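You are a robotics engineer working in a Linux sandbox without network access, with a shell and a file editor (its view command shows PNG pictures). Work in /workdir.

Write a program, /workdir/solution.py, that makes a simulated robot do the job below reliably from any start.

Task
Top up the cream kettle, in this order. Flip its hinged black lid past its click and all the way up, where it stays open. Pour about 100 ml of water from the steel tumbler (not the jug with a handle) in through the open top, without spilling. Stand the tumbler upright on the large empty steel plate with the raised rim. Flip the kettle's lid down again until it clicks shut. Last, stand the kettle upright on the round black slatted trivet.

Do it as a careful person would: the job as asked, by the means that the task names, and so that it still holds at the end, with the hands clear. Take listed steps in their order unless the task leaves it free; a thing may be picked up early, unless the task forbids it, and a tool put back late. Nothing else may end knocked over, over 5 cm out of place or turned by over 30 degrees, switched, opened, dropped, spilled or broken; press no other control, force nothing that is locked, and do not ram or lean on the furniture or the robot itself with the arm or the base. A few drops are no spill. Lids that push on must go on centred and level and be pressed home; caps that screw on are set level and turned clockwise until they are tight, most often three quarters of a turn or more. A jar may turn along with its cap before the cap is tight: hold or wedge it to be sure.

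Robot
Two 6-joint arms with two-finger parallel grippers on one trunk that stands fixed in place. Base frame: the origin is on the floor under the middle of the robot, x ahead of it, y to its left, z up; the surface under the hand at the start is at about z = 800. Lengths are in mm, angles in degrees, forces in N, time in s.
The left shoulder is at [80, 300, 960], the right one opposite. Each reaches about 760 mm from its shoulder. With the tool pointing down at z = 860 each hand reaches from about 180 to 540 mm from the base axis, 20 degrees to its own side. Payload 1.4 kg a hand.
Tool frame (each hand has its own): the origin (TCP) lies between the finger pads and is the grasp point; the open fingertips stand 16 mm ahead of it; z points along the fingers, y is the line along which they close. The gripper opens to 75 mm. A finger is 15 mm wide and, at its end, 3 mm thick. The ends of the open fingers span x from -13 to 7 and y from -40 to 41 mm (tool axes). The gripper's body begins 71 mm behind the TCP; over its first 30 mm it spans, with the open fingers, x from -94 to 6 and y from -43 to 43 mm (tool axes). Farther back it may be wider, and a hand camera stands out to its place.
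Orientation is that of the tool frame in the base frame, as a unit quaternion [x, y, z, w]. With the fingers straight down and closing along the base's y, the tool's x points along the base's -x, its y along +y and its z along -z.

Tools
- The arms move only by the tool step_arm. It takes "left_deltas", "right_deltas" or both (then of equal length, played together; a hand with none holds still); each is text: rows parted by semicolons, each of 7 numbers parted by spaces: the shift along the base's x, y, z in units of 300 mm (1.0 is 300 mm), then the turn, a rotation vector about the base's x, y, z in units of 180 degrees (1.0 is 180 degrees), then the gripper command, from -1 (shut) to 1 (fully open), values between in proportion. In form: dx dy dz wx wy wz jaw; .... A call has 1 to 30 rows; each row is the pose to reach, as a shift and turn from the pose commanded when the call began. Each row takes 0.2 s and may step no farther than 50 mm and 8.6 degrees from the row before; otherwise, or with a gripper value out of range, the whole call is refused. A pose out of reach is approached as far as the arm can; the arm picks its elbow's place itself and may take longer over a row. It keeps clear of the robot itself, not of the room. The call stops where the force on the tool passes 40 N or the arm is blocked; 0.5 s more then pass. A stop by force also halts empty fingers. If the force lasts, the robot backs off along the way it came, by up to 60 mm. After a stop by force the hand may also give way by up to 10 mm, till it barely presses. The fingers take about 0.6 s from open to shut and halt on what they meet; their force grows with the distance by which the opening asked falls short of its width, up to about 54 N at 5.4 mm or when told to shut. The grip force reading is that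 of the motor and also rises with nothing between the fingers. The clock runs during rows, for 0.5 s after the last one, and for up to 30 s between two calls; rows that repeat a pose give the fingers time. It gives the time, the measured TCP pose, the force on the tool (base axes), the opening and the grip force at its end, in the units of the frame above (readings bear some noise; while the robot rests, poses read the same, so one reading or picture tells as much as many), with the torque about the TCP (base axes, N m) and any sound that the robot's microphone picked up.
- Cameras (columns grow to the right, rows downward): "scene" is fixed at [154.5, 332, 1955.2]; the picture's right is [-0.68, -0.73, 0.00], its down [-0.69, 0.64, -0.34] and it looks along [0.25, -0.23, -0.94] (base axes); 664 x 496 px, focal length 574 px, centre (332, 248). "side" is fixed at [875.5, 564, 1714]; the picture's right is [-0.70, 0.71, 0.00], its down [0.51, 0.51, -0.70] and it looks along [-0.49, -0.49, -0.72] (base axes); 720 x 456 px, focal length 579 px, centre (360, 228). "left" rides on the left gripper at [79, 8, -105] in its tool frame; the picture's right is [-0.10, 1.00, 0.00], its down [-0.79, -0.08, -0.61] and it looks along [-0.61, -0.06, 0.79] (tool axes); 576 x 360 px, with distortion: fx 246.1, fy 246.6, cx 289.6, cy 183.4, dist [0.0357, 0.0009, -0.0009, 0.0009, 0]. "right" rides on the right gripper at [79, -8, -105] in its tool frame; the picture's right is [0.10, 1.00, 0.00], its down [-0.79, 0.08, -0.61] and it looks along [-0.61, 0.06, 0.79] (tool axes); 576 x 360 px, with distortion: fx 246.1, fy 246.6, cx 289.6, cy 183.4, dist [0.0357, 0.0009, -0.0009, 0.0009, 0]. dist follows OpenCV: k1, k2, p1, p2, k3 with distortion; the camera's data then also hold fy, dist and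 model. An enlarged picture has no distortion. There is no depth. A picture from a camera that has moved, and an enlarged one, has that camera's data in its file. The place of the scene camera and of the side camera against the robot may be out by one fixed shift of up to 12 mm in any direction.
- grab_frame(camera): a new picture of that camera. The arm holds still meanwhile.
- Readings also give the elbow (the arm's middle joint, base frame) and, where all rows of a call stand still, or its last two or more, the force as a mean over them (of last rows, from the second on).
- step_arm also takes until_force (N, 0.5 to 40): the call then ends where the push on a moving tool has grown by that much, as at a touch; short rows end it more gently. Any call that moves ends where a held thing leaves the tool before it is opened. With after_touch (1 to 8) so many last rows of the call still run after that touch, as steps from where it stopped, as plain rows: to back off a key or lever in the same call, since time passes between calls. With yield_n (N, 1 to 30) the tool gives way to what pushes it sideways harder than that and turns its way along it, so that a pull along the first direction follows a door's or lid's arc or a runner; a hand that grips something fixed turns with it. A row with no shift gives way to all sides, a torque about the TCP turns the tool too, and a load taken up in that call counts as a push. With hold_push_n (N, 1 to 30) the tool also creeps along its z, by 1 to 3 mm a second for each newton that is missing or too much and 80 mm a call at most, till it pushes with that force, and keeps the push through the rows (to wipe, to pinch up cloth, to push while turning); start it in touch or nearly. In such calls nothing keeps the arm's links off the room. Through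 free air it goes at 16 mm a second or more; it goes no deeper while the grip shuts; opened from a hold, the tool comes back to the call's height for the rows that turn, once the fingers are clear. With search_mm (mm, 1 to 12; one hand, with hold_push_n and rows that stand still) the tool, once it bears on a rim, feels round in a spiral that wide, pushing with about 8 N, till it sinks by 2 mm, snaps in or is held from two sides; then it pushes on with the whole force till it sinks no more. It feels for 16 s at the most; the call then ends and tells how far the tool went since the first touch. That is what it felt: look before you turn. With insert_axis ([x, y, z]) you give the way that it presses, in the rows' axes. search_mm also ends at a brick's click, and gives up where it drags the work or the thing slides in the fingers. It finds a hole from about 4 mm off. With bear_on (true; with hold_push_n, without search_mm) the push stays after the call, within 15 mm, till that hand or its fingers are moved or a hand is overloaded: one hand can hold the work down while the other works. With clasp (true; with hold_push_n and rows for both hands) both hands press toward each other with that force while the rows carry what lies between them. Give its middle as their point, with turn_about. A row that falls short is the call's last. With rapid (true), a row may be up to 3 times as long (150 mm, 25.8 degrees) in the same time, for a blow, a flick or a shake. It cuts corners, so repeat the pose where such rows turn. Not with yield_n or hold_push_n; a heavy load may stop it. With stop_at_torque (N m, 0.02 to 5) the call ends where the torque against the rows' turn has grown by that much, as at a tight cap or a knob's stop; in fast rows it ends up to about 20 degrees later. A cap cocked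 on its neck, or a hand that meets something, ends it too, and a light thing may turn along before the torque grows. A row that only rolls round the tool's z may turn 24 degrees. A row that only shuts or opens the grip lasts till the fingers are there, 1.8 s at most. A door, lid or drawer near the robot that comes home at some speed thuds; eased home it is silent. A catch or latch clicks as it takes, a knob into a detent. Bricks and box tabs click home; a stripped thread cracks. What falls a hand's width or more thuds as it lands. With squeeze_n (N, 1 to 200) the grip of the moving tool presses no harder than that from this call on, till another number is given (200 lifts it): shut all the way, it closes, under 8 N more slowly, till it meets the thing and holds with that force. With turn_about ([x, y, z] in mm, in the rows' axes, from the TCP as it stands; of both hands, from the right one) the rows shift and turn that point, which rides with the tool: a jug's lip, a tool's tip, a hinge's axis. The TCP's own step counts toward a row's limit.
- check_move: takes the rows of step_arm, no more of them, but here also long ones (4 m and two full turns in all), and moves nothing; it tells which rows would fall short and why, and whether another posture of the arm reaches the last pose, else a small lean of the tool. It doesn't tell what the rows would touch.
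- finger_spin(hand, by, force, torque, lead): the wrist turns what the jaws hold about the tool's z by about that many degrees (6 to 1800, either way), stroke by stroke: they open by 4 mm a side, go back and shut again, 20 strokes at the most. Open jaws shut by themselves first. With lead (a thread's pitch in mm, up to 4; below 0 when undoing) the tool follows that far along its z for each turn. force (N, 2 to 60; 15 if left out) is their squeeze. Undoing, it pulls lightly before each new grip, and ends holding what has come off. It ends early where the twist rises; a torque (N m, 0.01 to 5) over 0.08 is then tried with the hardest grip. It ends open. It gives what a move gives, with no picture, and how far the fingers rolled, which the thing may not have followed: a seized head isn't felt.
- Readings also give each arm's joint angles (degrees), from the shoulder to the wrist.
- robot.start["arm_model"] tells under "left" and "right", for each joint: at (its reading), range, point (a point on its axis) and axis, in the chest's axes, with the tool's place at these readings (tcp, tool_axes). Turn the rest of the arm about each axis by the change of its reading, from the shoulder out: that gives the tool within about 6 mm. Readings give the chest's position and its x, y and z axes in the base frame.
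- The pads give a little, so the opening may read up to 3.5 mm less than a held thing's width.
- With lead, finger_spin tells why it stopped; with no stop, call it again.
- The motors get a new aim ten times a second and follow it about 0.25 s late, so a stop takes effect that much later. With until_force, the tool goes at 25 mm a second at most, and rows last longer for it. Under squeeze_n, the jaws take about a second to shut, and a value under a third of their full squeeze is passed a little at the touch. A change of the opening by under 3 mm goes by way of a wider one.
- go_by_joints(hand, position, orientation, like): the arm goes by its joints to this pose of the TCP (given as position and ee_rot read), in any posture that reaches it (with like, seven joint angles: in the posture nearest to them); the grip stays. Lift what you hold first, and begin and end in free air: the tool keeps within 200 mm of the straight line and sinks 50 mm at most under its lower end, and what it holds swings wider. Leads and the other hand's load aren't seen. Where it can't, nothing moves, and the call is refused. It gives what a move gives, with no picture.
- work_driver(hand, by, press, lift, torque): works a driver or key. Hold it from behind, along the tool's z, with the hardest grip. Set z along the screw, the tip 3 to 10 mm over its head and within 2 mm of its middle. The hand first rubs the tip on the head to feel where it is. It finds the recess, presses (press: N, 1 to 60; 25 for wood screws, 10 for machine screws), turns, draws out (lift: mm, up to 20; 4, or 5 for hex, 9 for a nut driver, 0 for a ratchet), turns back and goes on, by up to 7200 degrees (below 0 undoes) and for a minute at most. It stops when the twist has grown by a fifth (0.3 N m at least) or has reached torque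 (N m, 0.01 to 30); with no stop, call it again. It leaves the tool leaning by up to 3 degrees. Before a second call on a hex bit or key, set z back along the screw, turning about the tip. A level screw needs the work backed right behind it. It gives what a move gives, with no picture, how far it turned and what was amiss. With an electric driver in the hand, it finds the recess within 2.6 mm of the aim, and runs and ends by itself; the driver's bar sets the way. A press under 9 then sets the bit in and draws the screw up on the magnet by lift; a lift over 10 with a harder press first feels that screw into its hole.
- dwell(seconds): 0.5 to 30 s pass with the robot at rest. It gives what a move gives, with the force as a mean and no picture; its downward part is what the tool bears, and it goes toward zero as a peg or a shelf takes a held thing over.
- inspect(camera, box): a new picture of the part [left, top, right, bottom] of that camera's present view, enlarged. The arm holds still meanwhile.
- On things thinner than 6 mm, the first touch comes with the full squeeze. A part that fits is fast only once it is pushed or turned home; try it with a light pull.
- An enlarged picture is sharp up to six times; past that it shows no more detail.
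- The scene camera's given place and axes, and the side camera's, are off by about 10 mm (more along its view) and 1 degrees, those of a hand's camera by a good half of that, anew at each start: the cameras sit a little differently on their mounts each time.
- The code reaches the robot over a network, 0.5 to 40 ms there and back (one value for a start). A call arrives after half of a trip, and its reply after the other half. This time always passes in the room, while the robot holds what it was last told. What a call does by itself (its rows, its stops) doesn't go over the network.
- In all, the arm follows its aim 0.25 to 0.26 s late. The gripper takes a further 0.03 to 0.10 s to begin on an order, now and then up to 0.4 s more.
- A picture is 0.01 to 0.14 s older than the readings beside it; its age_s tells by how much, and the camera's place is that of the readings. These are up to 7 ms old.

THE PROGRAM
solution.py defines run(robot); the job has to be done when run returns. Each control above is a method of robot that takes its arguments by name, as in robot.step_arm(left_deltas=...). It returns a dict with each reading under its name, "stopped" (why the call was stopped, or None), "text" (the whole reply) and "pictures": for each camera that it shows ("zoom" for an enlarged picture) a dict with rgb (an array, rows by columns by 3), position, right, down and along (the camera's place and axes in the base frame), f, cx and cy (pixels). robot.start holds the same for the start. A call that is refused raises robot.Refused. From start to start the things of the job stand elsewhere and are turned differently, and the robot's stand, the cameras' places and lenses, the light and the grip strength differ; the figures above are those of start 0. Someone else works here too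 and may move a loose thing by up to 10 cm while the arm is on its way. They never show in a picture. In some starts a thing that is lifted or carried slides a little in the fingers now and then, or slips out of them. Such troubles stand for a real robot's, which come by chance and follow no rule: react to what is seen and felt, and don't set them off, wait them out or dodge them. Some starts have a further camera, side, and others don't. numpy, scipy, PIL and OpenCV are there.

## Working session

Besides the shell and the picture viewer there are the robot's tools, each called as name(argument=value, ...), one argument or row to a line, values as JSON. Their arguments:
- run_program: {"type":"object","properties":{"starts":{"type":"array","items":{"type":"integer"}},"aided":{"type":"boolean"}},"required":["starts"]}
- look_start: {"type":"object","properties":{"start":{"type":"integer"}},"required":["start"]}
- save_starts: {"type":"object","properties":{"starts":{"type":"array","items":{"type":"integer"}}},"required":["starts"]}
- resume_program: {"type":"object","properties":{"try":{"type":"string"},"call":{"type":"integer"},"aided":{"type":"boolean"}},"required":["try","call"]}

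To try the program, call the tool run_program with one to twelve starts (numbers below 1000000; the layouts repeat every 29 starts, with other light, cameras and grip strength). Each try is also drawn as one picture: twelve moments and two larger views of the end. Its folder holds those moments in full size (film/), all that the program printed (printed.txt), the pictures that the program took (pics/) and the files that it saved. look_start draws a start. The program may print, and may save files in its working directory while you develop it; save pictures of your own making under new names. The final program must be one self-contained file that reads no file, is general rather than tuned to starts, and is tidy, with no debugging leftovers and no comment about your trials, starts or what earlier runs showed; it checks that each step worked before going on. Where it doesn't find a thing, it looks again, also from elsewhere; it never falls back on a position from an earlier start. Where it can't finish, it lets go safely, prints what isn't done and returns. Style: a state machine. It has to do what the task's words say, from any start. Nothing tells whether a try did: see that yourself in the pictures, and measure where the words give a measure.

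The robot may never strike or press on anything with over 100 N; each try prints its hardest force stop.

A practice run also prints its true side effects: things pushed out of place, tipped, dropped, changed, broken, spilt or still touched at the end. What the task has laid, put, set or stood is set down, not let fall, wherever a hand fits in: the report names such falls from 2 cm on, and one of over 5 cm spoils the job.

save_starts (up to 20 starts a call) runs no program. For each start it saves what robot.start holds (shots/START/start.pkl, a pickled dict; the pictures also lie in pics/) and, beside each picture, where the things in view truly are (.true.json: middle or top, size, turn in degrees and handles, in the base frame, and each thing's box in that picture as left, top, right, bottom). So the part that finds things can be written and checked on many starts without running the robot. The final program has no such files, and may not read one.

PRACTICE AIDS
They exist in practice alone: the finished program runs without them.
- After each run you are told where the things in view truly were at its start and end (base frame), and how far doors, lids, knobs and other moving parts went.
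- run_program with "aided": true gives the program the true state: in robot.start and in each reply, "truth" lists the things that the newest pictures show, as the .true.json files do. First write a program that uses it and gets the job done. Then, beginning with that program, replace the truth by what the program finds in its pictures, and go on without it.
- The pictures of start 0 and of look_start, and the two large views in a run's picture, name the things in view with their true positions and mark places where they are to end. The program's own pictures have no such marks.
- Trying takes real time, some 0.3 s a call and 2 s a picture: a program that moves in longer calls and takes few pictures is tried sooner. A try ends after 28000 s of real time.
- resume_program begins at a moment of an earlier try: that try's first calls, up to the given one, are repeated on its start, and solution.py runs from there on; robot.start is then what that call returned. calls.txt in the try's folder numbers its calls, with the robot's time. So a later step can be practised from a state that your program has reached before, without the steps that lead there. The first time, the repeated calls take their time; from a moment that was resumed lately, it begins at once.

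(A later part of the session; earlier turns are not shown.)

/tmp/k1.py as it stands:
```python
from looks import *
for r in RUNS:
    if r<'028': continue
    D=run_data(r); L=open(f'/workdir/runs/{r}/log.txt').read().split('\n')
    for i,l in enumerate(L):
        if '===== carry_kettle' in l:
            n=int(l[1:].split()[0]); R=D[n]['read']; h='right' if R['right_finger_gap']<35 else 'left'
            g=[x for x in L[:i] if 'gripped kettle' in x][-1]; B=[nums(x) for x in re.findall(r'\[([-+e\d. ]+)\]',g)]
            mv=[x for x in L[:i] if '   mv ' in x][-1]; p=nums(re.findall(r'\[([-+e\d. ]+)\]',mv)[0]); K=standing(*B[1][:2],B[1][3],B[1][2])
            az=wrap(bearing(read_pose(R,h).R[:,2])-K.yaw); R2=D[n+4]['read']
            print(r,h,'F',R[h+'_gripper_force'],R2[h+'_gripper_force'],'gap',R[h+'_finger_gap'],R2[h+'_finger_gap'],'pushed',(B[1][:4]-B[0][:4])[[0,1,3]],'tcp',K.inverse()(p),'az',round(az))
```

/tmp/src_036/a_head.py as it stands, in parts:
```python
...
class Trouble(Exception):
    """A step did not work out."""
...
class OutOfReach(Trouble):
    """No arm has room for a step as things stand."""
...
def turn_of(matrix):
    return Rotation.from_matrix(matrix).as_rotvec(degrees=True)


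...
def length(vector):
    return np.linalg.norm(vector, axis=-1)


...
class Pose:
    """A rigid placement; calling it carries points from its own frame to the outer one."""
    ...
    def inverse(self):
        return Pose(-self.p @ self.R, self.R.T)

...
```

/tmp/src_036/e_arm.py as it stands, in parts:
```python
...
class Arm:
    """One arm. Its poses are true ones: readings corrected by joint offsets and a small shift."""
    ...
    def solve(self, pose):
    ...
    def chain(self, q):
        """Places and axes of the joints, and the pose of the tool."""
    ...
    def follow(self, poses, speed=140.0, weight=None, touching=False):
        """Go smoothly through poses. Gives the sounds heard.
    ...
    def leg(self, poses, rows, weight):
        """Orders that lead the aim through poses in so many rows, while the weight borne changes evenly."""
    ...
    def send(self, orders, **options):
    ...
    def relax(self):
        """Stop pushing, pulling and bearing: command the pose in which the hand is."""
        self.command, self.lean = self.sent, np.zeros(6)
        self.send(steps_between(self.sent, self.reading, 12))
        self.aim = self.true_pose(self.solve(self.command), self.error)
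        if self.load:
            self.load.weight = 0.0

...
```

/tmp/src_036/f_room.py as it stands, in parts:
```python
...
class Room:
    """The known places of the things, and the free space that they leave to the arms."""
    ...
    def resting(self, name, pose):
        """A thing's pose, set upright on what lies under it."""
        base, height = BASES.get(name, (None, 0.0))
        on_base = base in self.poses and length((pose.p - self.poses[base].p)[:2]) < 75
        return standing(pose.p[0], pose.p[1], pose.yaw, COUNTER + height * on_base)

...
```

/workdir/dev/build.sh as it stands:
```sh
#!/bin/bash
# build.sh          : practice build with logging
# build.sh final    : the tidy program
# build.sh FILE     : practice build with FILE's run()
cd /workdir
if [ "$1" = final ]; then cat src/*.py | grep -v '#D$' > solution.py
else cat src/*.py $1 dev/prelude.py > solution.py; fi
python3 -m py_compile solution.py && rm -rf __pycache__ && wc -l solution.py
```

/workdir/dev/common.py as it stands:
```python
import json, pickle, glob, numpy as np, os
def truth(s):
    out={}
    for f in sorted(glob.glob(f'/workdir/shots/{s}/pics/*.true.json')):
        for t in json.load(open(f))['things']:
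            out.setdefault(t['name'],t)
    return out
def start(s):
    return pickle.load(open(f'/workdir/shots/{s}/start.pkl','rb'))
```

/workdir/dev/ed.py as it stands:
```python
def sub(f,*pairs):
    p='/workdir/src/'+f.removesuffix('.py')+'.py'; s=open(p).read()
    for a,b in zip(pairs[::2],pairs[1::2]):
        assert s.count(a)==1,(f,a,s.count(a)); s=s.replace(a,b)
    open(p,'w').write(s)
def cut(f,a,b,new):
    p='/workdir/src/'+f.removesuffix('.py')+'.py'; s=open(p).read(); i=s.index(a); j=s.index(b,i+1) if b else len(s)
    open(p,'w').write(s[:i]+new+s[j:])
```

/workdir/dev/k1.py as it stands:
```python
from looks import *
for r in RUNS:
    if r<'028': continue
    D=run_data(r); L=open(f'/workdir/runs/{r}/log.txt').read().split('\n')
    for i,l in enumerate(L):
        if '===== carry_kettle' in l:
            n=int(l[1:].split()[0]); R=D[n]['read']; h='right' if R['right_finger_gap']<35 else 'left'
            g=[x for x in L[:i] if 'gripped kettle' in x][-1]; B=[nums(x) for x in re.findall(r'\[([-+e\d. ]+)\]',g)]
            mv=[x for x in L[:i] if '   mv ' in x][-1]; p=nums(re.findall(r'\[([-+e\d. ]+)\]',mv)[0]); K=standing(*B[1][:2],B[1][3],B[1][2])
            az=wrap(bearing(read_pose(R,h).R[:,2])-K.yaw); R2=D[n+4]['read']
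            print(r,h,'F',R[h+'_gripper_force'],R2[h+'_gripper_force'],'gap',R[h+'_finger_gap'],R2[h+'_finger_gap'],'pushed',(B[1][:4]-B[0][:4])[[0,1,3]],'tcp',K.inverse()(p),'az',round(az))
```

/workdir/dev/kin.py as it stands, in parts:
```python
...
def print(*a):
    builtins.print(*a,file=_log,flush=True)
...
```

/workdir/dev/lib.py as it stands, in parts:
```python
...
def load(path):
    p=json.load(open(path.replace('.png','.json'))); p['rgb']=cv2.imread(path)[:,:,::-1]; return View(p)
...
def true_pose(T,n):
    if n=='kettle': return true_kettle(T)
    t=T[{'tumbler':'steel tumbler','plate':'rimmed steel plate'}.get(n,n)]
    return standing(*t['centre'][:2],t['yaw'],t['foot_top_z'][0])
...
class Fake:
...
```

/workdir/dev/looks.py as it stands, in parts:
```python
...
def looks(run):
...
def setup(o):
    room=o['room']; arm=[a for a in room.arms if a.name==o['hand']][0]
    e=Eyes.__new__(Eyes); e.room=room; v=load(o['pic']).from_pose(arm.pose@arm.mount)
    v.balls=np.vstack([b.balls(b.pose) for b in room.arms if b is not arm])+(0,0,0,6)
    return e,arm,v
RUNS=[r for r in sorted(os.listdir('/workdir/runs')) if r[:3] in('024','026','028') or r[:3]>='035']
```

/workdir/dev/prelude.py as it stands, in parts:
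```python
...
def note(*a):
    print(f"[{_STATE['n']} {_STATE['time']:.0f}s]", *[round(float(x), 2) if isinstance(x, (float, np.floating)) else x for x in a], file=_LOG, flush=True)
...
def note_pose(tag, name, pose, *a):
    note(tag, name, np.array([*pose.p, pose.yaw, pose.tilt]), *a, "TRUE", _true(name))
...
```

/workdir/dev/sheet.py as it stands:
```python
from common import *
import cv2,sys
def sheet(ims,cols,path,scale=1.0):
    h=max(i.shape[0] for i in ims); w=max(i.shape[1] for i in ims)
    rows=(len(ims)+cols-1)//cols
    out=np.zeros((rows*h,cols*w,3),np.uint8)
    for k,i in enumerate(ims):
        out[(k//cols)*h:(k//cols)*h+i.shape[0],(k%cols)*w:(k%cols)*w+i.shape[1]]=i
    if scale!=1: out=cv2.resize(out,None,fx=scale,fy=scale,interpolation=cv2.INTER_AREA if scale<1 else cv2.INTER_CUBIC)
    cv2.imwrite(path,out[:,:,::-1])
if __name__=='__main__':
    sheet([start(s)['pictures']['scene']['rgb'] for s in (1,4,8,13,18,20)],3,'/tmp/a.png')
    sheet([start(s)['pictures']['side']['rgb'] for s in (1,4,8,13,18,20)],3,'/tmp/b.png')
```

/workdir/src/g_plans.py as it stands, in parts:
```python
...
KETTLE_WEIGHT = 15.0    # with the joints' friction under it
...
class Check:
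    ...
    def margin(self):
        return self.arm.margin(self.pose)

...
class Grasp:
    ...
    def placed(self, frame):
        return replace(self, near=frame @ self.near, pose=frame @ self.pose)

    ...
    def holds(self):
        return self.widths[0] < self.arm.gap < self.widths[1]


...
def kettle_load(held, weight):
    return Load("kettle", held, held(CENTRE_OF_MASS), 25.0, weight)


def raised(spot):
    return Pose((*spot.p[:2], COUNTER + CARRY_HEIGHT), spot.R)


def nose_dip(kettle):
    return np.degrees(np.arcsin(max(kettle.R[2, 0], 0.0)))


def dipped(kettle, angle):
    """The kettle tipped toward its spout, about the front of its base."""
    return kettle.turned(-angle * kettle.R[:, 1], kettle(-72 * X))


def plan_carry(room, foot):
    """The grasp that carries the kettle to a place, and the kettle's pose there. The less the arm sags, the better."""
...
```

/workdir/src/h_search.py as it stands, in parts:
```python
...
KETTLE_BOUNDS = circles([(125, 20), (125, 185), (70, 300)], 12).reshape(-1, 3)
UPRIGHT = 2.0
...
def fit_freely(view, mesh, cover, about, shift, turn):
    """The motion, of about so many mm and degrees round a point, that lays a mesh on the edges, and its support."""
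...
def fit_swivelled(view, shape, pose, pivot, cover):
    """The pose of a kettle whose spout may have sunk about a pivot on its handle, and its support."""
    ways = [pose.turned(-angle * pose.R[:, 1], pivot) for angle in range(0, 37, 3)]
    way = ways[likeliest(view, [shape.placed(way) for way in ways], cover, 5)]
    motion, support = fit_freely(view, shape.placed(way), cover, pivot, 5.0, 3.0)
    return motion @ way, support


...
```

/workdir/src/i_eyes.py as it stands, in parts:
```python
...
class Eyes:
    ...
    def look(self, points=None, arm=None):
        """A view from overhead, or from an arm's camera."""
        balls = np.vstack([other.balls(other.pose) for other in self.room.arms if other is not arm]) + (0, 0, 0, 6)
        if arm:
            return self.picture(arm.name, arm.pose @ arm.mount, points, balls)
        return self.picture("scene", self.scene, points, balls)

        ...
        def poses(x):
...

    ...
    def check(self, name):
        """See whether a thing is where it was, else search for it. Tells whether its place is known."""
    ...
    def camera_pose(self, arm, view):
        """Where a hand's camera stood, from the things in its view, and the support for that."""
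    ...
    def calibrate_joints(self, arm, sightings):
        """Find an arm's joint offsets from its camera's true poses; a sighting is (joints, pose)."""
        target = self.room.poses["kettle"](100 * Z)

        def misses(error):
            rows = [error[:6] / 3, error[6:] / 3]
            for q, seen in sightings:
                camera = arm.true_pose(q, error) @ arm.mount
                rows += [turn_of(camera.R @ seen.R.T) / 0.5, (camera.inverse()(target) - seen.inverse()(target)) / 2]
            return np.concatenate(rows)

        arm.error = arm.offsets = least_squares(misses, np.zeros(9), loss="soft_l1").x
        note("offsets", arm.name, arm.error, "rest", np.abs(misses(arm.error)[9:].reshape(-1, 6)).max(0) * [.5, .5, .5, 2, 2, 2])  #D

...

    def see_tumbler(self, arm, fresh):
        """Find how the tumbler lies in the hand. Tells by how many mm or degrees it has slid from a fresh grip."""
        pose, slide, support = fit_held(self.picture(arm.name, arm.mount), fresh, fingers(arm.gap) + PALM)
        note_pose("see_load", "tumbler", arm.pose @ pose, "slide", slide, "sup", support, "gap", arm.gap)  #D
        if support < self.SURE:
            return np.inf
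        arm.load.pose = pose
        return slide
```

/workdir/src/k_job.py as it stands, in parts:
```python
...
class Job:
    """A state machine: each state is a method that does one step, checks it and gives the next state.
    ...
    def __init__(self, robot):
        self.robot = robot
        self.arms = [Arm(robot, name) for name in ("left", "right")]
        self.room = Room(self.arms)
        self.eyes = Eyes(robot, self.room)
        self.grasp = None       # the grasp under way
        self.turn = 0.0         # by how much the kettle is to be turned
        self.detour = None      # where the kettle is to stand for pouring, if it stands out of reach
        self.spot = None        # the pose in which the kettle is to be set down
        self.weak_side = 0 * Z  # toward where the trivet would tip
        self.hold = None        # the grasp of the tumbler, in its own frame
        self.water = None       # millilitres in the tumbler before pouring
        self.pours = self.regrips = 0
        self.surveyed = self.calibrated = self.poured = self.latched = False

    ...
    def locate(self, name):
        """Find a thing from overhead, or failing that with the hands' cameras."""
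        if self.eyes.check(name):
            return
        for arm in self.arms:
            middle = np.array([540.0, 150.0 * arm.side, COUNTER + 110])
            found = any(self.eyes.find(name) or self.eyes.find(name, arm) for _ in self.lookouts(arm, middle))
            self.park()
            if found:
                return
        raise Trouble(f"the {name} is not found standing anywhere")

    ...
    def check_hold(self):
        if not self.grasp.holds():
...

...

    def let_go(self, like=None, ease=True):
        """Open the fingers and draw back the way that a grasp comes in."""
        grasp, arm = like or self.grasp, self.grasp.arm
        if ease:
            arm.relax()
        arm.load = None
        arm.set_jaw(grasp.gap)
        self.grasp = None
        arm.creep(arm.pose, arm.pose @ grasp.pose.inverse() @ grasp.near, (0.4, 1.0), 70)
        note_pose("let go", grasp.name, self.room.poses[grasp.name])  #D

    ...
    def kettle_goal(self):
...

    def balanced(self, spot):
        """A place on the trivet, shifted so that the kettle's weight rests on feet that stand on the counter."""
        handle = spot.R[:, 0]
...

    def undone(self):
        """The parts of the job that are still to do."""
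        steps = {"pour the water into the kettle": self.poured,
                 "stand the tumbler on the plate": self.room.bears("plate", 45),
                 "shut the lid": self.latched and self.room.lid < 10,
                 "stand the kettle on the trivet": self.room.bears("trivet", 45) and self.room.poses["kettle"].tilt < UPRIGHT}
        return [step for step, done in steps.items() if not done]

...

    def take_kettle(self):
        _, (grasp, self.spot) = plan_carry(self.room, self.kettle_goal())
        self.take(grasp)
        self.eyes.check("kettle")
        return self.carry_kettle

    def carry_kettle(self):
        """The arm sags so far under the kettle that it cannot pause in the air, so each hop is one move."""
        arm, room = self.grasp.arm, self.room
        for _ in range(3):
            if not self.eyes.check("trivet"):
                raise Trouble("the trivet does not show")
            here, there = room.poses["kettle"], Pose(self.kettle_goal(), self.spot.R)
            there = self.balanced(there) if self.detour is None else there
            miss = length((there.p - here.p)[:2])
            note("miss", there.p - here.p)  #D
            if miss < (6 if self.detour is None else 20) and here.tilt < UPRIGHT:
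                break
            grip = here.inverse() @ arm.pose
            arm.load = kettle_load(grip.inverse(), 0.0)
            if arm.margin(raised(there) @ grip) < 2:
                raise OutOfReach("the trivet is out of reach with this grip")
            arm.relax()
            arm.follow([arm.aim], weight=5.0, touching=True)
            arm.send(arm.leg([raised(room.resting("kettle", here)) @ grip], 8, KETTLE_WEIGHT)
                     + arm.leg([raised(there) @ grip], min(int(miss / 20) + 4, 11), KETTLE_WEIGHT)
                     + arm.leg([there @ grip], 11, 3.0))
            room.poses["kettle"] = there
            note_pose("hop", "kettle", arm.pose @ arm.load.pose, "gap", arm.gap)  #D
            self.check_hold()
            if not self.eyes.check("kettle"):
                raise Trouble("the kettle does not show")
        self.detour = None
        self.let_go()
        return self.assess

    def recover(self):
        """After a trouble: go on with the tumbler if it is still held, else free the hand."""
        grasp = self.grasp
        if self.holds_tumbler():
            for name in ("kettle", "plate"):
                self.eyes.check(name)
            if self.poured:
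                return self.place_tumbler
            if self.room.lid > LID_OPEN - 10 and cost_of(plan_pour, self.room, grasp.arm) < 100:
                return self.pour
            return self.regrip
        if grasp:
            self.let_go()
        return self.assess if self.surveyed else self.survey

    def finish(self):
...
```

```bash
cd /workdir/dev && cat looks.py; cat again.py; nproc
```

```text
# all hand-camera looks of the recorded runs, with what the program believed at that time
from lib import *
import re
def nums(s): return np.array([float(x) for x in s.split()])
def looks(run):
    d='/workdir/runs/'+run; D=run_data(run); st=D[0]['reply']; arms={h:Arm(Fake(st),h) for h in('left','right')}
    poses={}; lid=0.; out=[]; hands=['left','right']; state=''
    for l in open(d+'/log.txt'):
        m=re.match(r'\[(\d+) \d+s\] (.*)',l)
        if not m: continue
        n=int(m[1]); t=m[2]; w=t.split(); B=[nums(x) for x in re.findall(r'\[([-+e\d. ]+)\]',t)]
        if w[0]=='=====': state=w[1]
        if w[0]=='mount' and hands:
            a=arms[hands.pop(0)]; a.mount=(a.first_reading.inverse()@load(f'{d}/pics/000_{a.name}.png').pose).nudged(B[0])
        if w[0] in SHAPES: poses[w[0]]=standing(B[0][0],B[0][1],B[0][3],B[0][2])
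        if w[0]=='measure' and state in('assess','check_pour'):
            poses[w[1]]=standing(B[0][0],B[0][1],B[0][3],B[0][2]); lid=float(w[w.index('lid')+1]); tilt=B[0][4] if w[1]=='kettle' else 0
        if w[0]=='offsets': arms[w[1]].error=arms[w[1]].offsets=B[0]
        if w[0] in('camera','sight') and D[n]['pic']:
            for a in arms.values(): a.read(D[n]['read'])
            room=Room([copy.copy(a) for a in arms.values()]); room.poses=dict(poses); room.lid=lid
            out.append(dict(run=run,n=n,kind=w[0],hand=w[1],name=w[2] if w[0]=='sight' else None,state=state,room=room,pic=D[n]['pic'],old=B,truth=D[n]['truth']))
    return out
def setup(o):
    room=o['room']; arm=[a for a in room.arms if a.name==o['hand']][0]
    e=Eyes.__new__(Eyes); e.room=room; v=load(o['pic']).from_pose(arm.pose@arm.mount)
    v.balls=np.vstack([b.balls(b.pose) for b in room.arms if b is not arm])+(0,0,0,6)
    return e,arm,v
RUNS=[r for r in sorted(os.listdir('/workdir/runs')) if r[:3] in('024','026','028') or r[:3]>='035']
# again.py RUN [last call]: feed a run's recorded replies to the present practice build; log in /tmp/again/RUN/log.txt
import sys,os,glob,json,cv2,pickle
d='/workdir/runs/'+sys.argv[1]; last=int(sys.argv[2]) if len(sys.argv)>2 else 10**6
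out='/tmp/again/'+sys.argv[1]; os.makedirs(out,exist_ok=True); os.chdir(out); os.system('rm -f *')
recs=[]; f=open(d+'/replies.pkl','rb')
while True:
    try: recs.append(pickle.load(f))
    except EOFError: break
def pic(p):
    j=json.load(open(p[:-3]+'json')); j['rgb']=cv2.imread(p)[:,:,::-1]; return j
pics=[p for p in sorted(glob.glob(d+'/pics/*.png')) if '/000_' not in p]
class Robot:
    class Refused(Exception): pass
    start={**recs[0][3],'pictures':{p.split('_')[-1][:-4]:pic(p) for p in glob.glob(d+'/pics/000_*.png')}}; n=0
    def __getattr__(s,name):
        def call(**kw):
            Robot.n+=1
            if Robot.n>=min(len(recs),last+1) or recs[Robot.n][1]!=name: print('ends at',Robot.n,name); sys.exit()
            r=dict(recs[Robot.n][3])
            if name in('inspect','grab_frame'): r['pictures']={'zoom' if name=='inspect' else kw['camera']:pic(pics.pop(0))}
            return r
        return call
exec(compile(open('/workdir/solution.py').read(),'solution.py','exec')); run(Robot())
2
```

```bash
cd /workdir/dev && cat > /tmp/c1.py <<'EOF'
from looks import *
out=[]
for r in RUNS[int(sys.argv[1])::2]:
    if r<'035' or r[:3]=='037' and r!='037_start80' or r=='036_start80': continue
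    for o in looks(r):
        e,arm,v=setup(o)
        if o['kind']=='camera': pose,s=e.camera_pose(arm,v); tgt=e.room.poses['kettle'](100*Z)
        else:
            tgt=arm.pose((0,0,60))
            shape,cover=e.room.placed(o['name']),e.cover(o['name'])
            m,s=fit_freely(v,shape.placed(Pose(o['old'][0])),cover,tgt+o['old'][0],2.5,1.2)
            pose=(m@Pose(o['old'][0])).inverse()@v.pose
        out.append(dict(run=r,hand=arm.name,kind=o['kind'],state=o['state'],q=arm.q,seen=(pose.p,pose.R),s=s,tgt=tgt,mount=(arm.mount.p,arm.mount.R),q0=arm.solve(arm.first_reading),old=o['old'][0],err=arm.error))
pickle.dump(out,open(f'/tmp/cams{sys.argv[1]}.pkl','wb')); print(len(out))
EOF
time (OMP_NUM_THREADS=1 ./py /tmp/c1.py 0 & OMP_NUM_THREADS=1 ./py /tmp/c1.py 1; wait)
```

```text
114
119
real	0m57.213s
user	1m48.876s
sys	0m2.308s
```

```bash
cd /workdir/dev && cat > /tmp/c2.py <<'EOF'
from lib import *
O=pickle.load(open('/tmp/cams0.pkl','rb'))+pickle.load(open('/tmp/cams1.pkl','rb'))
arms={h:Arm(Fake(start(0)),h) for h in('left','right')}
G={}
for o in O: G.setdefault((o['run'],o['hand']),[]).append(o)
def miss(a,o,e):
    cam=a.true_pose(o['q'],e)@Pose(*o['mount']); seen=Pose(*o['seen'])
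    return turn_of(cam.R@seen.R.T), cam.R@(cam.inverse()(o['tgt'])-seen.inverse()(o['tgt']))
def cal(a,L,prior):
    def f(e):
        rows=prior(a,L[0]['q0'],e)
        for o in L:
            r,t=miss(a,o,e); rows+=[r/0.5,t/2]
        return np.concatenate(rows)
    return least_squares(f,np.zeros(9),loss='soft_l1').x
def home(a,q0,e): return a.true_pose(q0,e).p-a.chain(q0)[2].p
P={'old':lambda a,q0,e:[e[:6]/3,e[6:]/3],
   'home':lambda a,q0,e:[e[:6]/3,home(a,q0,e)/3],
   'home1':lambda a,q0,e:[e[:6]/(1,1,1,3,3,3),home(a,q0,e)/3],
   'home.5':lambda a,q0,e:[e[:6]/(.5,.5,.5,3,3,3),home(a,q0,e)/3],
   'free':lambda a,q0,e:[e[:6]/(1,1,1,3,3,3),e[6:]/15]}
for k,p in P.items():
    E={}
    for (r,h),L in G.items():
        a=arms[h]; e=cal(a,[o for o in L if o['kind']=='camera' and o['s']>.5],p)
        for o in L:
            if o['kind']=='sight' and o['s']>.6: E.setdefault(o['state'],[]).append(np.concatenate(miss(a,o,e)))
    print(k)
    for s,v in E.items(): v=np.array(v); print('  ',s.ljust(13),len(v),'rms',np.sqrt((v**2).mean(0)),'mean',v.mean(0)[3:],'max',np.abs(v).max(0))
print('all data, free shift')
for (r,h),L in list(G.items())[:40:2]:
    a=arms[h]; e=cal(a,[o for o in L if o['s']>.6],lambda a,q0,e:[e[:6]/3,e[6:]/20]); print(r,h[0],len(L),e,'home',home(a,L[0]['q0'],e))
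EOF
./py /tmp/c2.py
```

```text
old
   take_tumbler  20 rms [0.6 1.2 1.1 2.7 3.5 1.1] mean [ 0.9 -3.   0.2] max [1.4 3.  3.1 5.5 6.4 2.5]
   open_lid      18 rms [0.4 0.4 0.8 0.9 2.2 1.8] mean [-0.4  0.9 -1.2] max [0.9 0.8 1.2 2.3 4.6 5.3]
   shut_lid      28 rms [1.  0.6 0.8 4.5 2.6 1.5] mean [-3.7  0.8  0.6] max [1.6 1.5 1.3 6.5 7.6 3.8]
   turn_kettle   38 rms [0.6 1.2 1.  2.4 2.3 1.7] mean [-1.3  0.1 -0.6] max [1.8 4.  3.  7.3 5.8 4.5]
   take_kettle   17 rms [0.3 0.6 0.6 4.3 4.1 2.6] mean [-2.9  2.6  1.3] max [1.  1.7 1.8 7.2 8.5 6. ]
home
   take_tumbler  20 rms [0.6 1.1 1.2 1.6 2.2 1.2] mean [-1.2 -1.4  0.4] max [1.3 2.5 2.8 4.3 4.3 2.3]
   open_lid      18 rms [0.3 0.4 0.8 1.2 2.  1.5] mean [-0.7  0.7 -1.2] max [0.6 0.9 1.3 2.  3.9 2.9]
   shut_lid      28 rms [1.1 0.6 1.2 4.9 2.6 2.2] mean [-4.7  1.   1.4] max [1.6 1.6 1.8 8.5 4.8 5.3]
   turn_kettle   38 rms [0.6 1.2 1.  2.2 1.9 1.7] mean [-1.1  0.3 -0.7] max [1.9 4.1 2.9 7.  4.2 3.6]
   take_kettle   17 rms [0.3 0.7 0.7 6.  3.1 3.1] mean [-5.6  2.   2.3] max [ 0.9  1.9  1.8 10.1  7.   6.3]
home1
   take_tumbler  20 rms [0.6 1.  1.1 1.3 1.8 0.7] mean [-0.4 -1.   0.1] max [1.3 2.5 2.7 4.2 3.7 1.4]
   open_lid      18 rms [0.3 0.4 0.8 1.  1.8 1.6] mean [-0.6  0.5 -1.5] max [0.6 0.8 1.1 1.9 3.8 2.9]
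   shut_lid      28 rms [1.  0.6 1.  3.3 2.1 1.5] mean [-3.1  0.3  0.7] max [1.5 1.6 1.6 5.2 5.1 3.7]
   turn_kettle   38 rms [0.6 1.2 1.  2.2 1.7 1.6] mean [-1.2  0.3 -0.9] max [1.8 4.  2.9 7.1 3.6 4.6]
   take_kettle   17 rms [0.3 0.6 0.6 4.  2.7 2. ] mean [-3.7  1.7  1.2] max [0.9 1.7 1.6 6.8 6.3 4.9]
home.5
   take_tumbler  20 rms [0.6 1.  1.1 1.4 1.7 0.6] mean [-0.3 -0.8  0. ] max [1.4 2.5 2.7 4.4 3.3 1.3]
   open_lid      18 rms [0.4 0.5 0.7 0.8 1.6 1.7] mean [-0.4  0.2 -1.6] max [0.6 0.7 1.1 1.4 3.4 2.5]
   shut_lid      28 rms [0.9 0.7 0.8 3.  1.8 1.2] mean [-2.8 -0.3  0.4] max [1.4 1.7 1.4 5.1 5.  3.1]
   turn_kettle   38 rms [0.6 1.2 1.  2.1 1.5 1.6] mean [-1.1  0.2 -1. ] max [1.9 4.  2.9 6.8 3.  4.9]
   take_kettle   17 rms [0.3 0.5 0.6 3.5 2.3 1.8] mean [-3.1  1.3  1. ] max [0.8 1.6 1.3 5.9 5.8 4.6]
free
   take_tumbler  20 rms [0.6 1.1 1.1 2.1 3.3 1.2] mean [ 1.3 -2.7  0.4] max [1.3 2.6 2.8 4.5 6.9 2.3]
   open_lid      18 rms [0.3 0.4 0.8 0.9 2.2 1.8] mean [-0.5  0.7 -1.4] max [0.6 0.9 1.3 1.5 4.3 4.2]
   shut_lid      28 rms [1.  0.6 1.  2.8 2.6 1.6] mean [-2.3  0.6  0.6] max [1.6 1.6 1.6 6.6 6.3 4.1]
   turn_kettle   38 rms [0.5 1.2 1.  2.3 1.9 1.7] mean [-1.2  0.2 -0.9] max [1.9 4.1 2.9 7.  4.1 4. ]
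   take_kettle   17 rms [0.3 0.6 0.7 3.6 3.4 2. ] mean [-2.3  2.2  0.7] max [0.9 1.7 1.9 7.2 7.9 4.7]
all data, free shift
035_start1 l 4 [ 1.1  1.1  0.7  2.3  1.6  1.   7.5 -0.6  9.3] home [-7.5  1.6  3. ]
035_start20 l 4 [-0.6  0.4  0.1  1.5 -3.1  0.9  5.2 -3.5  2.2] home [-2.3  2.9  0.9]
035_start5 l 4 [ 0.8  0.9 -0.4  2.7  0.4  0.5  4.6 -1.9  2.8] home [-5.8  2.2  1.5]
036_start60 l 5 [ 0.5  0.4 -0.4  5.7  0.1  0.9 18.3 -1.5 -4. ] home [-3.6  1.9  0.3]
036_start65 l 5 [-0.3  0.5 -0.2  1.7 -0.5  2.5  5.4  2.   1.2] home [-1.   3.6  0.7]
036_start70 l 5 [ 0.1  0.7 -0.2  0.6 -1.1  0.5 -0.2 -1.4  2.1] home [-2.4  2.7 -0.3]
036_start73 l 6 [-0.5 -0.  -0.3 -0.4 -1.4  5.5 -3.8 -2.6 -2. ] home [-0.4  2.7 -1. ]
036_start76 l 5 [ 0.7 -0.5 -0.1  3.   0.8 -0.1  9.5 -2.1 -4.4] home [-1.7 -1.6  0.2]
036_start79 l 4 [  0.1   0.6  -0.6  -2.2  -0.   -2.1 -12.4   1.1   1.3] home [-0.6  0.1 -1. ]
035_start10 l 5 [ 0.4  0.3 -0.8  3.5  2.1 -0.9  9.4  6.1 -3.2] home [-1.2  1.8  0.9]
035_start27 l 4 [ 0.6  0.9 -0.6 -0.7  1.2 -0.6 -8.1  2.7  2.4] home [-2.9  2.5 -1.3]
035_start8 l 5 [  0.3   1.   -1.5  -1.5   0.1  -2.  -15.1   1.3   1.6] home [-2.   1.1  0.1]
036_start61 l 6 [ 0.9  0.5 -0.6 -0.1  0.6 -1.5 -5.  -2.2  1.3] home [-2.1  0.3  0.8]
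036_start69 l 6 [-0.1  0.4 -0.5  1.6 -0.4  1.9  4.   0.3 -0. ] home [-0.4  2.6  0.8]
036_start71 l 5 [ 1.   1.1 -0.7  3.3  1.3  0.9  6.3 -0.8  0.5] home [-5.   1.8 -0.4]
036_start74 l 7 [-0.2  0.5 -0.8  0.5 -1.6  0.9 -3.3 -1.  -1.1] home [-1.8  3.  -0.5]
036_start77 l 6 [ 0.9  0.9 -1.9  4.8  0.6 -1.5  5.6  0.3 -7.3] home [-5.2  2.7 -1.7]
037_start80 l 5 [  0.1   1.   -1.6  -5.1  -1.5  -0.5 -28.1  -2.5   1.7] home [ 0.8  2.3 -0.9]
```

```bash
cd /workdir/dev && cat > /tmp/e2.py <<'EOF'
from ed import *
sub('i_eyes','''        """Find an arm's joint offsets from its camera's true poses; a sighting is (joints, pose)."""
        target = self.room.poses["kettle"](100 * Z)
''','''        """Find an arm's joint offsets from its camera's true poses; a sighting is (joints, pose).

        The offsets are mostly in the wrist, and in the first pose the fingertips lie near their reading.
        """
        target, first = self.room.poses["kettle"](100 * Z), arm.solve(arm.first_reading)
''','''rows = [error[:6] / 3, error[6:] / 3]''','''rows = [error[:3] / 0.5, error[3:6] / 3, (arm.true_pose(first, error).p - arm.first_reading.p) / 3]''',
'''    def see_tumbler(self, arm, fresh):''','''    def see_kettle(self, arm):
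        """Find the kettle that a hand has set down. Tells whether its place is known."""
        held = arm.pose @ arm.load.pose
        pose, support = fit_swivelled(self.look(held(KETTLE_BOUNDS)), self.room.shape("kettle"), held, arm.pose.p,
                                      self.cover("kettle"))
        note_pose("swivel", "kettle", pose, "sup", support)  #D
        if support > self.SURE and nose_dip(pose):
            self.room.poses["kettle"] = pose
            return True
        return self.check("kettle")

    def see_tumbler(self, arm, fresh):''')
sub('g_plans','''def nose_dip(kettle):
    return np.degrees(np.arcsin(max(kettle.R[2, 0], 0.0)))
''','''def nose_dip(kettle):
    """How far the kettle is tipped toward its spout, if that is more than a rocking trivet would do."""
    angle = np.degrees(np.arcsin(kettle.R[2, 0]))
    return angle if angle > 6 else 0.0
''')
cut('k_job','    def take_kettle(self):','    def recover(self):','''    def take_kettle(self):
        _, (grasp, self.spot) = plan_carry(self.room, self.kettle_goal())
        seat = self.room.poses["kettle"].inverse()(grasp.pose.p)
        self.take(grasp)
        self.eyes.check("kettle")
        note("seat", self.room.poses["kettle"].inverse()(grasp.arm.pose.p) - seat)  #D
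        if length(self.room.poses["kettle"](seat) - grasp.arm.pose.p) > 9 + 3 * self.regrips:
            self.regrips += 1
            raise Trouble("the handle does not lie deep in the fingers")
        return self.carry_kettle

    def carry_kettle(self):
        """The arm sags so far under the kettle that it cannot pause in the air, so each hop is one move.

        A kettle that has swivelled in the grip is carried on as it hangs, and then lowered on its base.
        """
        arm, room = self.grasp.arm, self.room
        for _ in range(4):
            if not self.eyes.check("trivet"):
                raise Trouble("the trivet does not show")
            kettle, there = room.poses["kettle"], Pose(self.kettle_goal(), self.spot.R)
            dip, grip = nose_dip(kettle), kettle.inverse() @ arm.pose
            here, there = dipped(kettle, -dip), self.balanced(there) if self.detour is None else there
            miss = length((there.p - here.p)[:2])
            note("miss", there.p - here.p, "dip", dip)  #D
            if miss < (6 + dip / 2 if self.detour is None else 20) and (dip or here.tilt < UPRIGHT):
                break
            up, over, down = (dipped(pose, dip) @ grip for pose in (raised(room.resting("kettle", here)), raised(there), there))
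            arm.load = kettle_load(grip.inverse(), 0.0)
            if arm.margin(over) < 2:
                raise OutOfReach("the trivet is out of reach with this grip")
            arm.relax()
            arm.follow([arm.aim], weight=5.0, touching=True)
            room.poses["kettle"] = there
            arm.send(arm.leg([up], 8, KETTLE_WEIGHT) + arm.leg([over], min(int(miss / 20) + 4, 11), KETTLE_WEIGHT)
                     + arm.leg([down], 11, 3.0))
            note_pose("hop", "kettle", arm.pose @ arm.load.pose, "gap", arm.gap)  #D
            self.check_hold()
            if not self.eyes.see_kettle(arm):
                raise Trouble("the kettle does not show")
        self.detour = None
        self.let_go()
        return self.assess

''')
sub('k_job','''        grasp, arm = like or self.grasp, self.grasp.arm
        if ease:
''','''        grasp, arm = like or self.grasp, self.grasp.arm
        if arm.load and arm.load.name == "kettle" and grasp.holds():
            self.right_kettle(arm)
        if ease:
''','''    def let_go(self, like=None, ease=True):''','''    def right_kettle(self, arm):
        """If the kettle stands on the front of its base, lower it till it stands flat."""
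        kettle = self.room.poses["kettle"]
        if nose_dip(kettle):
            way = [dipped(kettle, -angle) for angle in np.linspace(0, nose_dip(kettle), 6)[1:]]
            way[-1] = self.room.poses["kettle"] = self.room.resting("kettle", way[-1])
            arm.follow([pose @ kettle.inverse() @ arm.pose for pose in way], 40)
            note_pose("righted", "kettle", way[-1])  #D

    def let_go(self, like=None, ease=True):''',
'''        if grasp:
            self.let_go()
        return self.assess if''','''        if grasp:
            self.let_go()
            self.eyes.check(grasp.name)
        return self.assess if''',
'''        if self.eyes.check(name):
            return
        for arm in self.arms:''','''        self.lost.discard(name)
        if self.eyes.check(name):
            return
        for arm in self.arms:''','''        raise Trouble(f"the {name} is not found standing anywhere")''','''        self.lost.add(name)
        raise Trouble(f"the {name} is not found standing anywhere")''',
'''        self.pours = self.regrips = 0
''','''        self.lost = set()       # things that were searched for in vain
        self.pours = self.regrips = 0
''','''        return [step for step, done in steps.items() if not done]''','''        return [f"find the {name}" for name in sorted(self.lost)] + [step for step, done in steps.items() if not done]''')
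EOF
./py /tmp/e2.py
cat > x_carry.py <<'EOF'

def run(robot):
    job = Job(robot); job.poured = job.latched = True
    bears = Room.bears
    Room.bears = lambda s, base, within=75.0: base == "plate" or bears(s, base, within)
    take = Job.take; count = [0]
    def weak(s, grasp, squeeze=200):
        if grasp.gap == 60.0 and not count[0]:
            count[0] += 1; squeeze = SQUEEZE
        return take(s, grasp, squeeze)
    Job.take = weak
    job.run()
SQUEEZE = 200
EOF
./build.sh dev/x_carry.py
```

```text
2060 solution.py
```

run_program(
  starts=[80,1,10],
  aided=true,
)

```text
start 80: the program ran to its end; ended at 185 s after 101 calls; force stops 0; side effects: none; picture: runs/038_start80/film.png
truly, at the start (base frame, mm): kettle lid middle [571.0, 17.0, 999.0], turned to -0.0 degrees (shut 0.0, open 82.0); steel tumbler middle [495.0, 219.0, 848.0], turned -126.0 degrees; kettle middle [570.0, -11.0, 898.0], turned -90.0 degrees; rimmed steel plate middle [498.0, 439.0, 811.0], turned 28.0 degrees; trivet middle [530.0, -210.0, 809.0], turned -90.0 degrees; kettle switch middle [473.0, -35.0, 822.0], turned to -0.0 degrees (shut 0.0, open 14.0); kitchen scale tare button middle [679.0, -270.0, 819.0], slid to -0.0 (shut 0.0, open 2.0); spoon middle [682.0, 345.0, 809.0], turned -88.0 degrees; school tiffin box lid middle [735.0, 175.0, 852.0], turned -90.0 degrees; school tiffin box middle [735.0, 175.0, 828.0], turned -90.0 degrees; kitchen scale middle [765.0, -215.0, 809.0], turned -90.0 degrees; noodle saucepan middle [749.0, 432.0, 846.0], turned -87.0 degrees; fork middle [798.0, 315.0, 811.0], turned -90.0 degrees
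truly, at the end (base frame, mm): kettle lid middle [528.0, -204.0, 1017.0], turned to -0.0 degrees (shut 0.0, open 82.0); steel tumbler middle [495.0, 219.0, 848.0], turned -126.0 degrees; kettle middle [542.0, -229.0, 916.0], turned -61.0 degrees; rimmed steel plate middle [498.0, 439.0, 811.0], turned 28.0 degrees; trivet middle [530.0, -210.0, 809.0], turned -90.0 degrees; kettle switch middle [469.0, -297.0, 840.0], turned to 0.0 degrees (shut 0.0, open 14.0)
truly, parts that move: kettle lid turns from 0 (shut) to 82 (open) degrees: -0 at the start, -0 to 0.7 on the way, -0 at the end; kettle switch turns from 0 (shut) to 14 (open) degrees: -0 at the start, -0 to -0 on the way, 0 at the end; kitchen scale tare button slides from 0 (shut) to 2 (open) mm: -0 at the start, -0 to -0 on the way, -0 at the end; blender speed dial turns from 0 (shut) to 120 (open) degrees: 0 at the start, 0 to 0 on the way, 0 at the end
The kettle is topped up and stands on the trivet; the tumbler stands on the plate.

start 1: the program ran to its end; ended at 182 s after 99 calls; force stops 0; side effects: none; picture: runs/038_start1/film.png
truly, at the start (base frame, mm): kettle lid middle [621.0, -83.0, 999.0], turned to -0.0 degrees (shut 0.0, open 82.0); steel tumbler middle [572.0, 65.0, 848.0], turned 28.0 degrees; kettle middle [620.0, -111.0, 898.0], turned -90.0 degrees; rimmed steel plate middle [543.0, 335.0, 811.0], turned 174.0 degrees; trivet middle [580.0, -310.0, 809.0], turned -90.0 degrees; kettle switch middle [523.0, -135.0, 822.0], turned to -0.0 degrees (shut 0.0, open 14.0); kitchen scale tare button middle [729.0, -370.0, 819.0], slid to -0.0 (shut 0.0, open 2.0); spoon middle [732.0, 245.0, 809.0], turned -88.0 degrees; noodle saucepan middle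 [799.0, 332.0, 846.0], turned -87.0 degrees; kitchen scale middle [815.0, -315.0, 809.0], turned -90.0 degrees; school tiffin box lid middle [785.0, 75.0, 852.0], turned -90.0 degrees
truly, at the end (base frame, mm): kettle lid middle [582.0, -309.0, 1017.0], turned to -0.0 degrees (shut 0.0, open 82.0); steel tumbler middle [572.0, 65.0, 848.0], turned 28.0 degrees; kettle middle [556.0, -317.0, 916.0], turned -161.0 degrees; rimmed steel plate middle [543.0, 335.0, 811.0], turned 174.0 degrees; trivet middle [580.0, -310.0, 809.0], turned -90.0 degrees; kettle switch middle [501.0, -234.0, 840.0], turned to 0.0 degrees (shut 0.0, open 14.0)
truly, parts that move: kettle lid turns from 0 (shut) to 82 (open) degrees: -0 at the start, -0 to 0.1 on the way, -0 at the end; kettle switch turns from 0 (shut) to 14 (open) degrees: -0 at the start, -0 to -0 on the way, 0 at the end; kitchen scale tare button slides from 0 (shut) to 2 (open) mm: -0 at the start, -0 to -0 on the way, -0 at the end; blender speed dial turns from 0 (shut) to 120 (open) degrees: 0 at the start, 0 to 0 on the way, 0 at the end; blender drive turns from 0 (shut) to 180 (open) degrees: 0 at the start, 0 to 0 on the way, 0 at the end
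The kettle is topped up and stands on the trivet; the tumbler stands on the plate.

start 10: the program ran to its end; ended at 214 s after 119 calls; force stops 0; side effects: none; picture: runs/038_start10/film.png
truly, at the start (base frame, mm): kettle lid middle [621.0, -33.0, 999.0], turned to -0.0 degrees (shut 0.0, open 82.0); steel tumbler middle [495.0, 165.0, 848.0], turned -67.0 degrees; kettle middle [620.0, -61.0, 898.0], turned -90.0 degrees; rimmed steel plate middle [569.0, 346.0, 811.0], turned -93.0 degrees; trivet middle [541.0, -294.0, 809.0], turned -95.0 degrees; kettle switch middle [523.0, -85.0, 822.0], turned to -0.0 degrees (shut 0.0, open 14.0); kitchen scale tare button middle [729.0, -320.0, 819.0], slid to -0.0 (shut 0.0, open 2.0); spoon middle [732.0, 295.0, 809.0], turned -88.0 degrees; noodle saucepan middle [799.0, 382.0, 846.0], turned -87.0 degrees; kitchen scale middle [815.0, -265.0, 809.0], turned -90.0 degrees; school tiffin box lid middle [785.0, 125.0, 852.0], turned -90.0 degrees; school tiffin box middle [785.0, 125.0, 828.0], turned -90.0 degrees
truly, at the end (base frame, mm): kettle lid middle [559.0, -281.0, 1017.0], turned to -0.0 degrees (shut 0.0, open 82.0); steel tumbler middle [495.0, 165.0, 848.0], turned -67.0 degrees; kettle middle [533.0, -291.0, 916.0], turned -157.0 degrees; rimmed steel plate middle [569.0, 346.0, 811.0], turned -93.0 degrees; trivet middle [541.0, -294.0, 809.0], turned -95.0 degrees; kettle switch middle [473.0, -212.0, 840.0], turned to 0.0 degrees (shut 0.0, open 14.0)
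truly, parts that move: kettle lid turns from 0 (shut) to 82 (open) degrees: -0 at the start, -0 to 0.2 on the way, -0 at the end; kettle switch turns from 0 (shut) to 14 (open) degrees: -0 at the start, -0 to -0 on the way, 0 at the end; kitchen scale tare button slides from 0 (shut) to 2 (open) mm: -0 at the start, -0 to -0 on the way, -0 at the end; blender speed dial turns from 0 (shut) to 120 (open) degrees: 0 at the start, 0 to 0 on the way, 0 at the end
The kettle is topped up and stands on the trivet; the tumbler stands on the plate.
```

```bash
cd /workdir && for d in runs/038*; do echo "# $d"; awk '/===== take_kettle/{f=1} f' $d/log.txt | grep -E "plan|sight|at kettle|seat|miss|hop|swivel|righted|let go|TROUBLE" | sed -E 's/ +/ /g' | cut -c1-150; done; cd dev; ./py k1.py | tail -4 | cut -c1-170; sed -i 's/^SQUEEZE = 200/SQUEEZE = 36/' x_carry.py; ./build.sh dev/x_carry.py
```

```text
# runs/038_start1
[74 126s] plan carry the kettle right 104 margin 8 clear 20
[77 145s] sight right kettle [ 0.3 -3.7 -1.9] [68.]
[81 154s] at kettle [ 621.2 -83.7 800. -143.7 0. ] TRUE [ 621.4 -84. 800. -144. 0. -0. ]
[83 155s] seat [-0.9 -1. 2.6]
[84 155s] miss [ -35.6 -223.7 18. ] dip 0.0
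[87 166s] hop kettle [ 586. -307. 819.4 -160.8 0.5] gap 24.0 TRUE [ 584.7 -306.5 818. -161. 0. -0. ]
[88 166s] swivel kettle [ 585.1 -306.1 818.8 -160.9 0.6] sup 0.91 TRUE [ 584.7 -306.5 818. -161. 0. -0. ]
[90 166s] miss [-0.6 -0.5 0. ] dip 0.0
[94 175s] let go kettle [ 585.5 -307.5 818. -160.7 0. ] TRUE [ 585.1 -307.1 818. -161. 0. -0. ]
# runs/038_start10
[94 164s] plan carry the kettle right 120 margin 8 clear 11
[97 178s] sight right kettle [ 3.6 -0.6 -0.3] [68.8]
[101 186s] at kettle [ 616.6 -37.1 800. -126.1 0. ] TRUE [ 616. -37.5 800. -126. 0. -0. ]
[103 187s] seat [-1.7 -0.7 0.2]
[104 187s] miss [ -52.3 -237.8 18. ] dip 0.0
[107 199s] hop kettle [ 561.9 -278. 819.3 -156.7 0.4] gap 24.1 TRUE [ 559.7 -279.4 818. -157. 1. -0. ]
[108 199s] swivel kettle [ 561.6 -278.3 822.4 -157.1 0.6] sup 0.91 TRUE [ 559.7 -279.4 818. -157. 1. -0. ]
[110 199s] miss [1.6 5. 0. ] dip 0.0
[114 207s] let go kettle [ 562.7 -280.2 818. -156.4 0. ] TRUE [ 561.3 -279.6 818. -157. 0. -0. ]
# runs/038_start80
[75 131s] plan carry the kettle right 100 margin 14 clear 20
[79 147s] sight right kettle [ 3.3 -1. -0.4] [77.6]
[83 155s] at kettle [564.4 4.9 800. -35.8 0. ] TRUE [564.9 4.4 800. -35. 0. -0. ]
[85 157s] seat [-0.9 -1.2 0. ]
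[86 157s] miss [ -37.8 -209.9 18. ] dip 0.0
[89 168s] hop kettle [ 521.6 -203.1 819.1 -61. 1.5] gap 24.7 TRUE [ 526.7 -201.9 818. -61. 0. -0. ]
[90 168s] swivel kettle [ 527. -199.4 821.6 -60.4 0.3] sup 0.94 TRUE [ 526.7 -201.9 818. -61. 0. -0. ]
[92 168s] miss [ 1. -3.9 0. ] dip 0.0
[96 177s] let go kettle [ 526.7 -201.2 818. -60.5 0. ] TRUE [ 526.7 -201.9 818. -61. 0. -0. ]
037_start80 right F 50.1 49.8 gap 25.1 27.7 pushed [4.8 2.  5.9] tcp [ 89.   -3.1 178.8] az 119
038_start1 right F 53.1 53.3 gap 24.3 24.0 pushed [-1.7 -1.1  0.7] tcp [ 85.6   9.5 181.4] az 116
038_start10 right F 57.4 57.0 gap 24.1 24.1 pushed [-0.5 -0.7  0.1] tcp [ 86.5  12.  179.1] az 113
038_start80 right F 49.9 50.0 gap 25.1 24.7 pushed [ 1.8 -0.7  0.8] tcp [ 85.7   9.9 178.9] az 117
2060 solution.py
```

run_program(
  starts=[80,27],
  aided=true,
)

```text
start 80: the program ran to its end; ended at 184 s after 100 calls; force stops 0; side effects: none; picture: runs/039_start80/film.png
truly, at the start (base frame, mm): kettle lid middle [571.0, 17.0, 999.0], turned to -0.0 degrees (shut 0.0, open 82.0); steel tumbler middle [495.0, 219.0, 848.0], turned -126.0 degrees; kettle middle [570.0, -11.0, 898.0], turned -90.0 degrees; rimmed steel plate middle [498.0, 439.0, 811.0], turned 28.0 degrees; trivet middle [530.0, -210.0, 809.0], turned -90.0 degrees; kettle switch middle [473.0, -35.0, 822.0], turned to -0.0 degrees (shut 0.0, open 14.0); kitchen scale tare button middle [679.0, -270.0, 819.0], slid to -0.0 (shut 0.0, open 2.0); spoon middle [682.0, 345.0, 809.0], turned -88.0 degrees; school tiffin box lid middle [735.0, 175.0, 852.0], turned -90.0 degrees; school tiffin box middle [735.0, 175.0, 828.0], turned -90.0 degrees; kitchen scale middle [765.0, -215.0, 809.0], turned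 -90.0 degrees; noodle saucepan middle [749.0, 432.0, 846.0], turned -87.0 degrees; fork middle [798.0, 315.0, 811.0], turned -90.0 degrees
truly, at the end (base frame, mm): kettle lid middle [531.0, -207.0, 1017.0], turned to -0.0 degrees (shut 0.0, open 82.0); steel tumbler middle [495.0, 219.0, 848.0], turned -126.0 degrees; kettle middle [545.0, -231.0, 916.0], turned -61.0 degrees; rimmed steel plate middle [498.0, 439.0, 811.0], turned 28.0 degrees; trivet middle [530.0, -210.0, 809.0], turned -90.0 degrees; kettle switch middle [472.0, -300.0, 840.0], turned to 0.0 degrees (shut 0.0, open 14.0)
truly, parts that move: kettle lid turns from 0 (shut) to 82 (open) degrees: -0 at the start, -0 to 0.2 on the way, -0 at the end; kettle switch turns from 0 (shut) to 14 (open) degrees: -0 at the start, -0 to -0 on the way, 0 at the end; kitchen scale tare button slides from 0 (shut) to 2 (open) mm: -0 at the start, -0 to -0 on the way, -0 at the end; blender speed dial turns from 0 (shut) to 120 (open) degrees: 0 at the start, 0 to 0 on the way, 0 at the end
The kettle is topped up and stands on the trivet; the tumbler stands on the plate.

start 27: the program ran to its end; ended at 179 s after 99 calls; force stops 0; side effects: none; picture: runs/039_start27/film.png
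truly, at the start (base frame, mm): kettle lid middle [531.0, -103.0, 999.0], turned to -0.0 degrees (shut 0.0, open 82.0); steel tumbler middle [516.0, 119.0, 848.0], turned 55.0 degrees; kettle middle [534.0, -75.0, 898.0], turned 84.0 degrees; rimmed steel plate middle [565.0, 338.0, 811.0], turned -87.0 degrees; trivet middle [558.0, -338.0, 809.0], turned 78.0 degrees; kettle switch middle [633.0, -61.0, 822.0], turned to -0.0 degrees (shut 0.0, open 14.0); kitchen scale tare button middle [729.0, -370.0, 819.0], slid to -0.0 (shut 0.0, open 2.0); spoon middle [732.0, 245.0, 809.0], turned -88.0 degrees; noodle saucepan middle [799.0, 332.0, 846.0], turned -87.0 degrees; kitchen scale middle [815.0, -315.0, 809.0], turned -90.0 degrees
truly, at the end (base frame, mm): kettle lid middle [556.0, -333.0, 1017.0], turned to -0.0 degrees (shut 0.0, open 82.0); steel tumbler middle [516.0, 119.0, 848.0], turned 55.0 degrees; kettle middle [529.0, -339.0, 916.0], turned -167.0 degrees; rimmed steel plate middle [565.0, 338.0, 811.0], turned -87.0 degrees; trivet middle [558.0, -338.0, 809.0], turned 78.0 degrees; kettle switch middle [483.0, -251.0, 840.0], turned to 0.0 degrees (shut 0.0, open 14.0)
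truly, parts that move: kettle lid turns from 0 (shut) to 82 (open) degrees: -0 at the start, -0 to 0.2 on the way, -0 at the end; kettle switch turns from 0 (shut) to 14 (open) degrees: -0 at the start, -0 to -0 on the way, 0 at the end; kitchen scale tare button slides from 0 (shut) to 2 (open) mm: -0 at the start, -0 to -0 on the way, -0 at the end; blender speed dial turns from 0 (shut) to 120 (open) degrees: 0 at the start, 0 to 0 on the way, 0 at the end
The kettle is topped up and stands on the trivet; the tumbler stands on the plate.
```

```bash
cd /workdir && cat > dev/kl <<'EOF'
#!/bin/bash
for d in /workdir/runs/$1*; do echo "# $d"; awk '/===== take_kettle/{f=1} f' $d/log.txt | grep -E "${2:-plan|seat|miss|hop|swivel|righted|let go|TROUBLE}" | sed -E 's/ +/ /g' | cut -c1-150; done
EOF
chmod +x dev/kl; dev/kl 039; cd dev; ./py k1.py | tail -2 | cut -c1-170
```

```text
# /workdir/runs/039_start27
[74 129s] plan carry the kettle right 85 margin 10 clear 20
[83 153s] seat [-0.9 -0. 0.6]
[84 153s] miss [ 31.8 -228.9 18. ] dip 0.0
[87 164s] hop kettle [ 560.1 -330.8 818.7 -167.1 0.7] gap 24.2 TRUE [ 558.7 -332.2 818. -167. 0. -0. ]
[88 164s] swivel kettle [ 559. -332.3 817.9 -166.4 0.1] sup 0.87 TRUE [ 558.7 -332.2 818. -167. 0. -0. ]
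[90 164s] miss [2.6 3.8 0. ] dip 0.0
[94 172s] let go kettle [ 558.8 -331.9 818. -166.6 0. ] TRUE [ 558.7 -332.2 818. -167. 0. -0. ]
# /workdir/runs/039_start80
[74 130s] plan carry the kettle right 100 margin 13 clear 20
[84 157s] seat [-2.4 1. -0.2]
[85 157s] miss [ -37. -210.9 18. ] dip 0.0
[88 168s] hop kettle [ 522.9 -204.3 819.8 -60.9 1.8] gap 24.7 TRUE [ 529.3 -204.4 818. -61. 0. -0. ]
[89 168s] swivel kettle [ 529.7 -202.3 820.1 -60.4 0.5] sup 0.95 TRUE [ 529.3 -204.4 818. -61. 0. -0. ]
[91 168s] miss [-2. -1.6 0. ] dip 0.0
[95 176s] let go kettle [ 529.6 -203.6 818. -60.6 0. ] TRUE [ 529.3 -204.4 818. -61. 0. -0. ]
039_start27 right F 29.1 29.1 gap 24.4 24.2 pushed [-0.9 -0.4  0.5] tcp [ 86.6  10.4 179.4] az 117
039_start80 right F 29.6 26.4 gap 25.1 24.7 pushed [ 1.5 -1.5  1.3] tcp [ 84.3  11.6 178.7] az 117
```

```bash
cd /workdir/dev && sed -i 's/count\[0\] += 1; squeeze = SQUEEZE/count[0] += 1; squeeze = SQUEEZE; s.regrips = 9; grasp.pose = grasp.pose @ Pose((4, 0, -17))/' x_carry.py && ./build.sh dev/x_carry.py
```

```text
2060 solution.py
```

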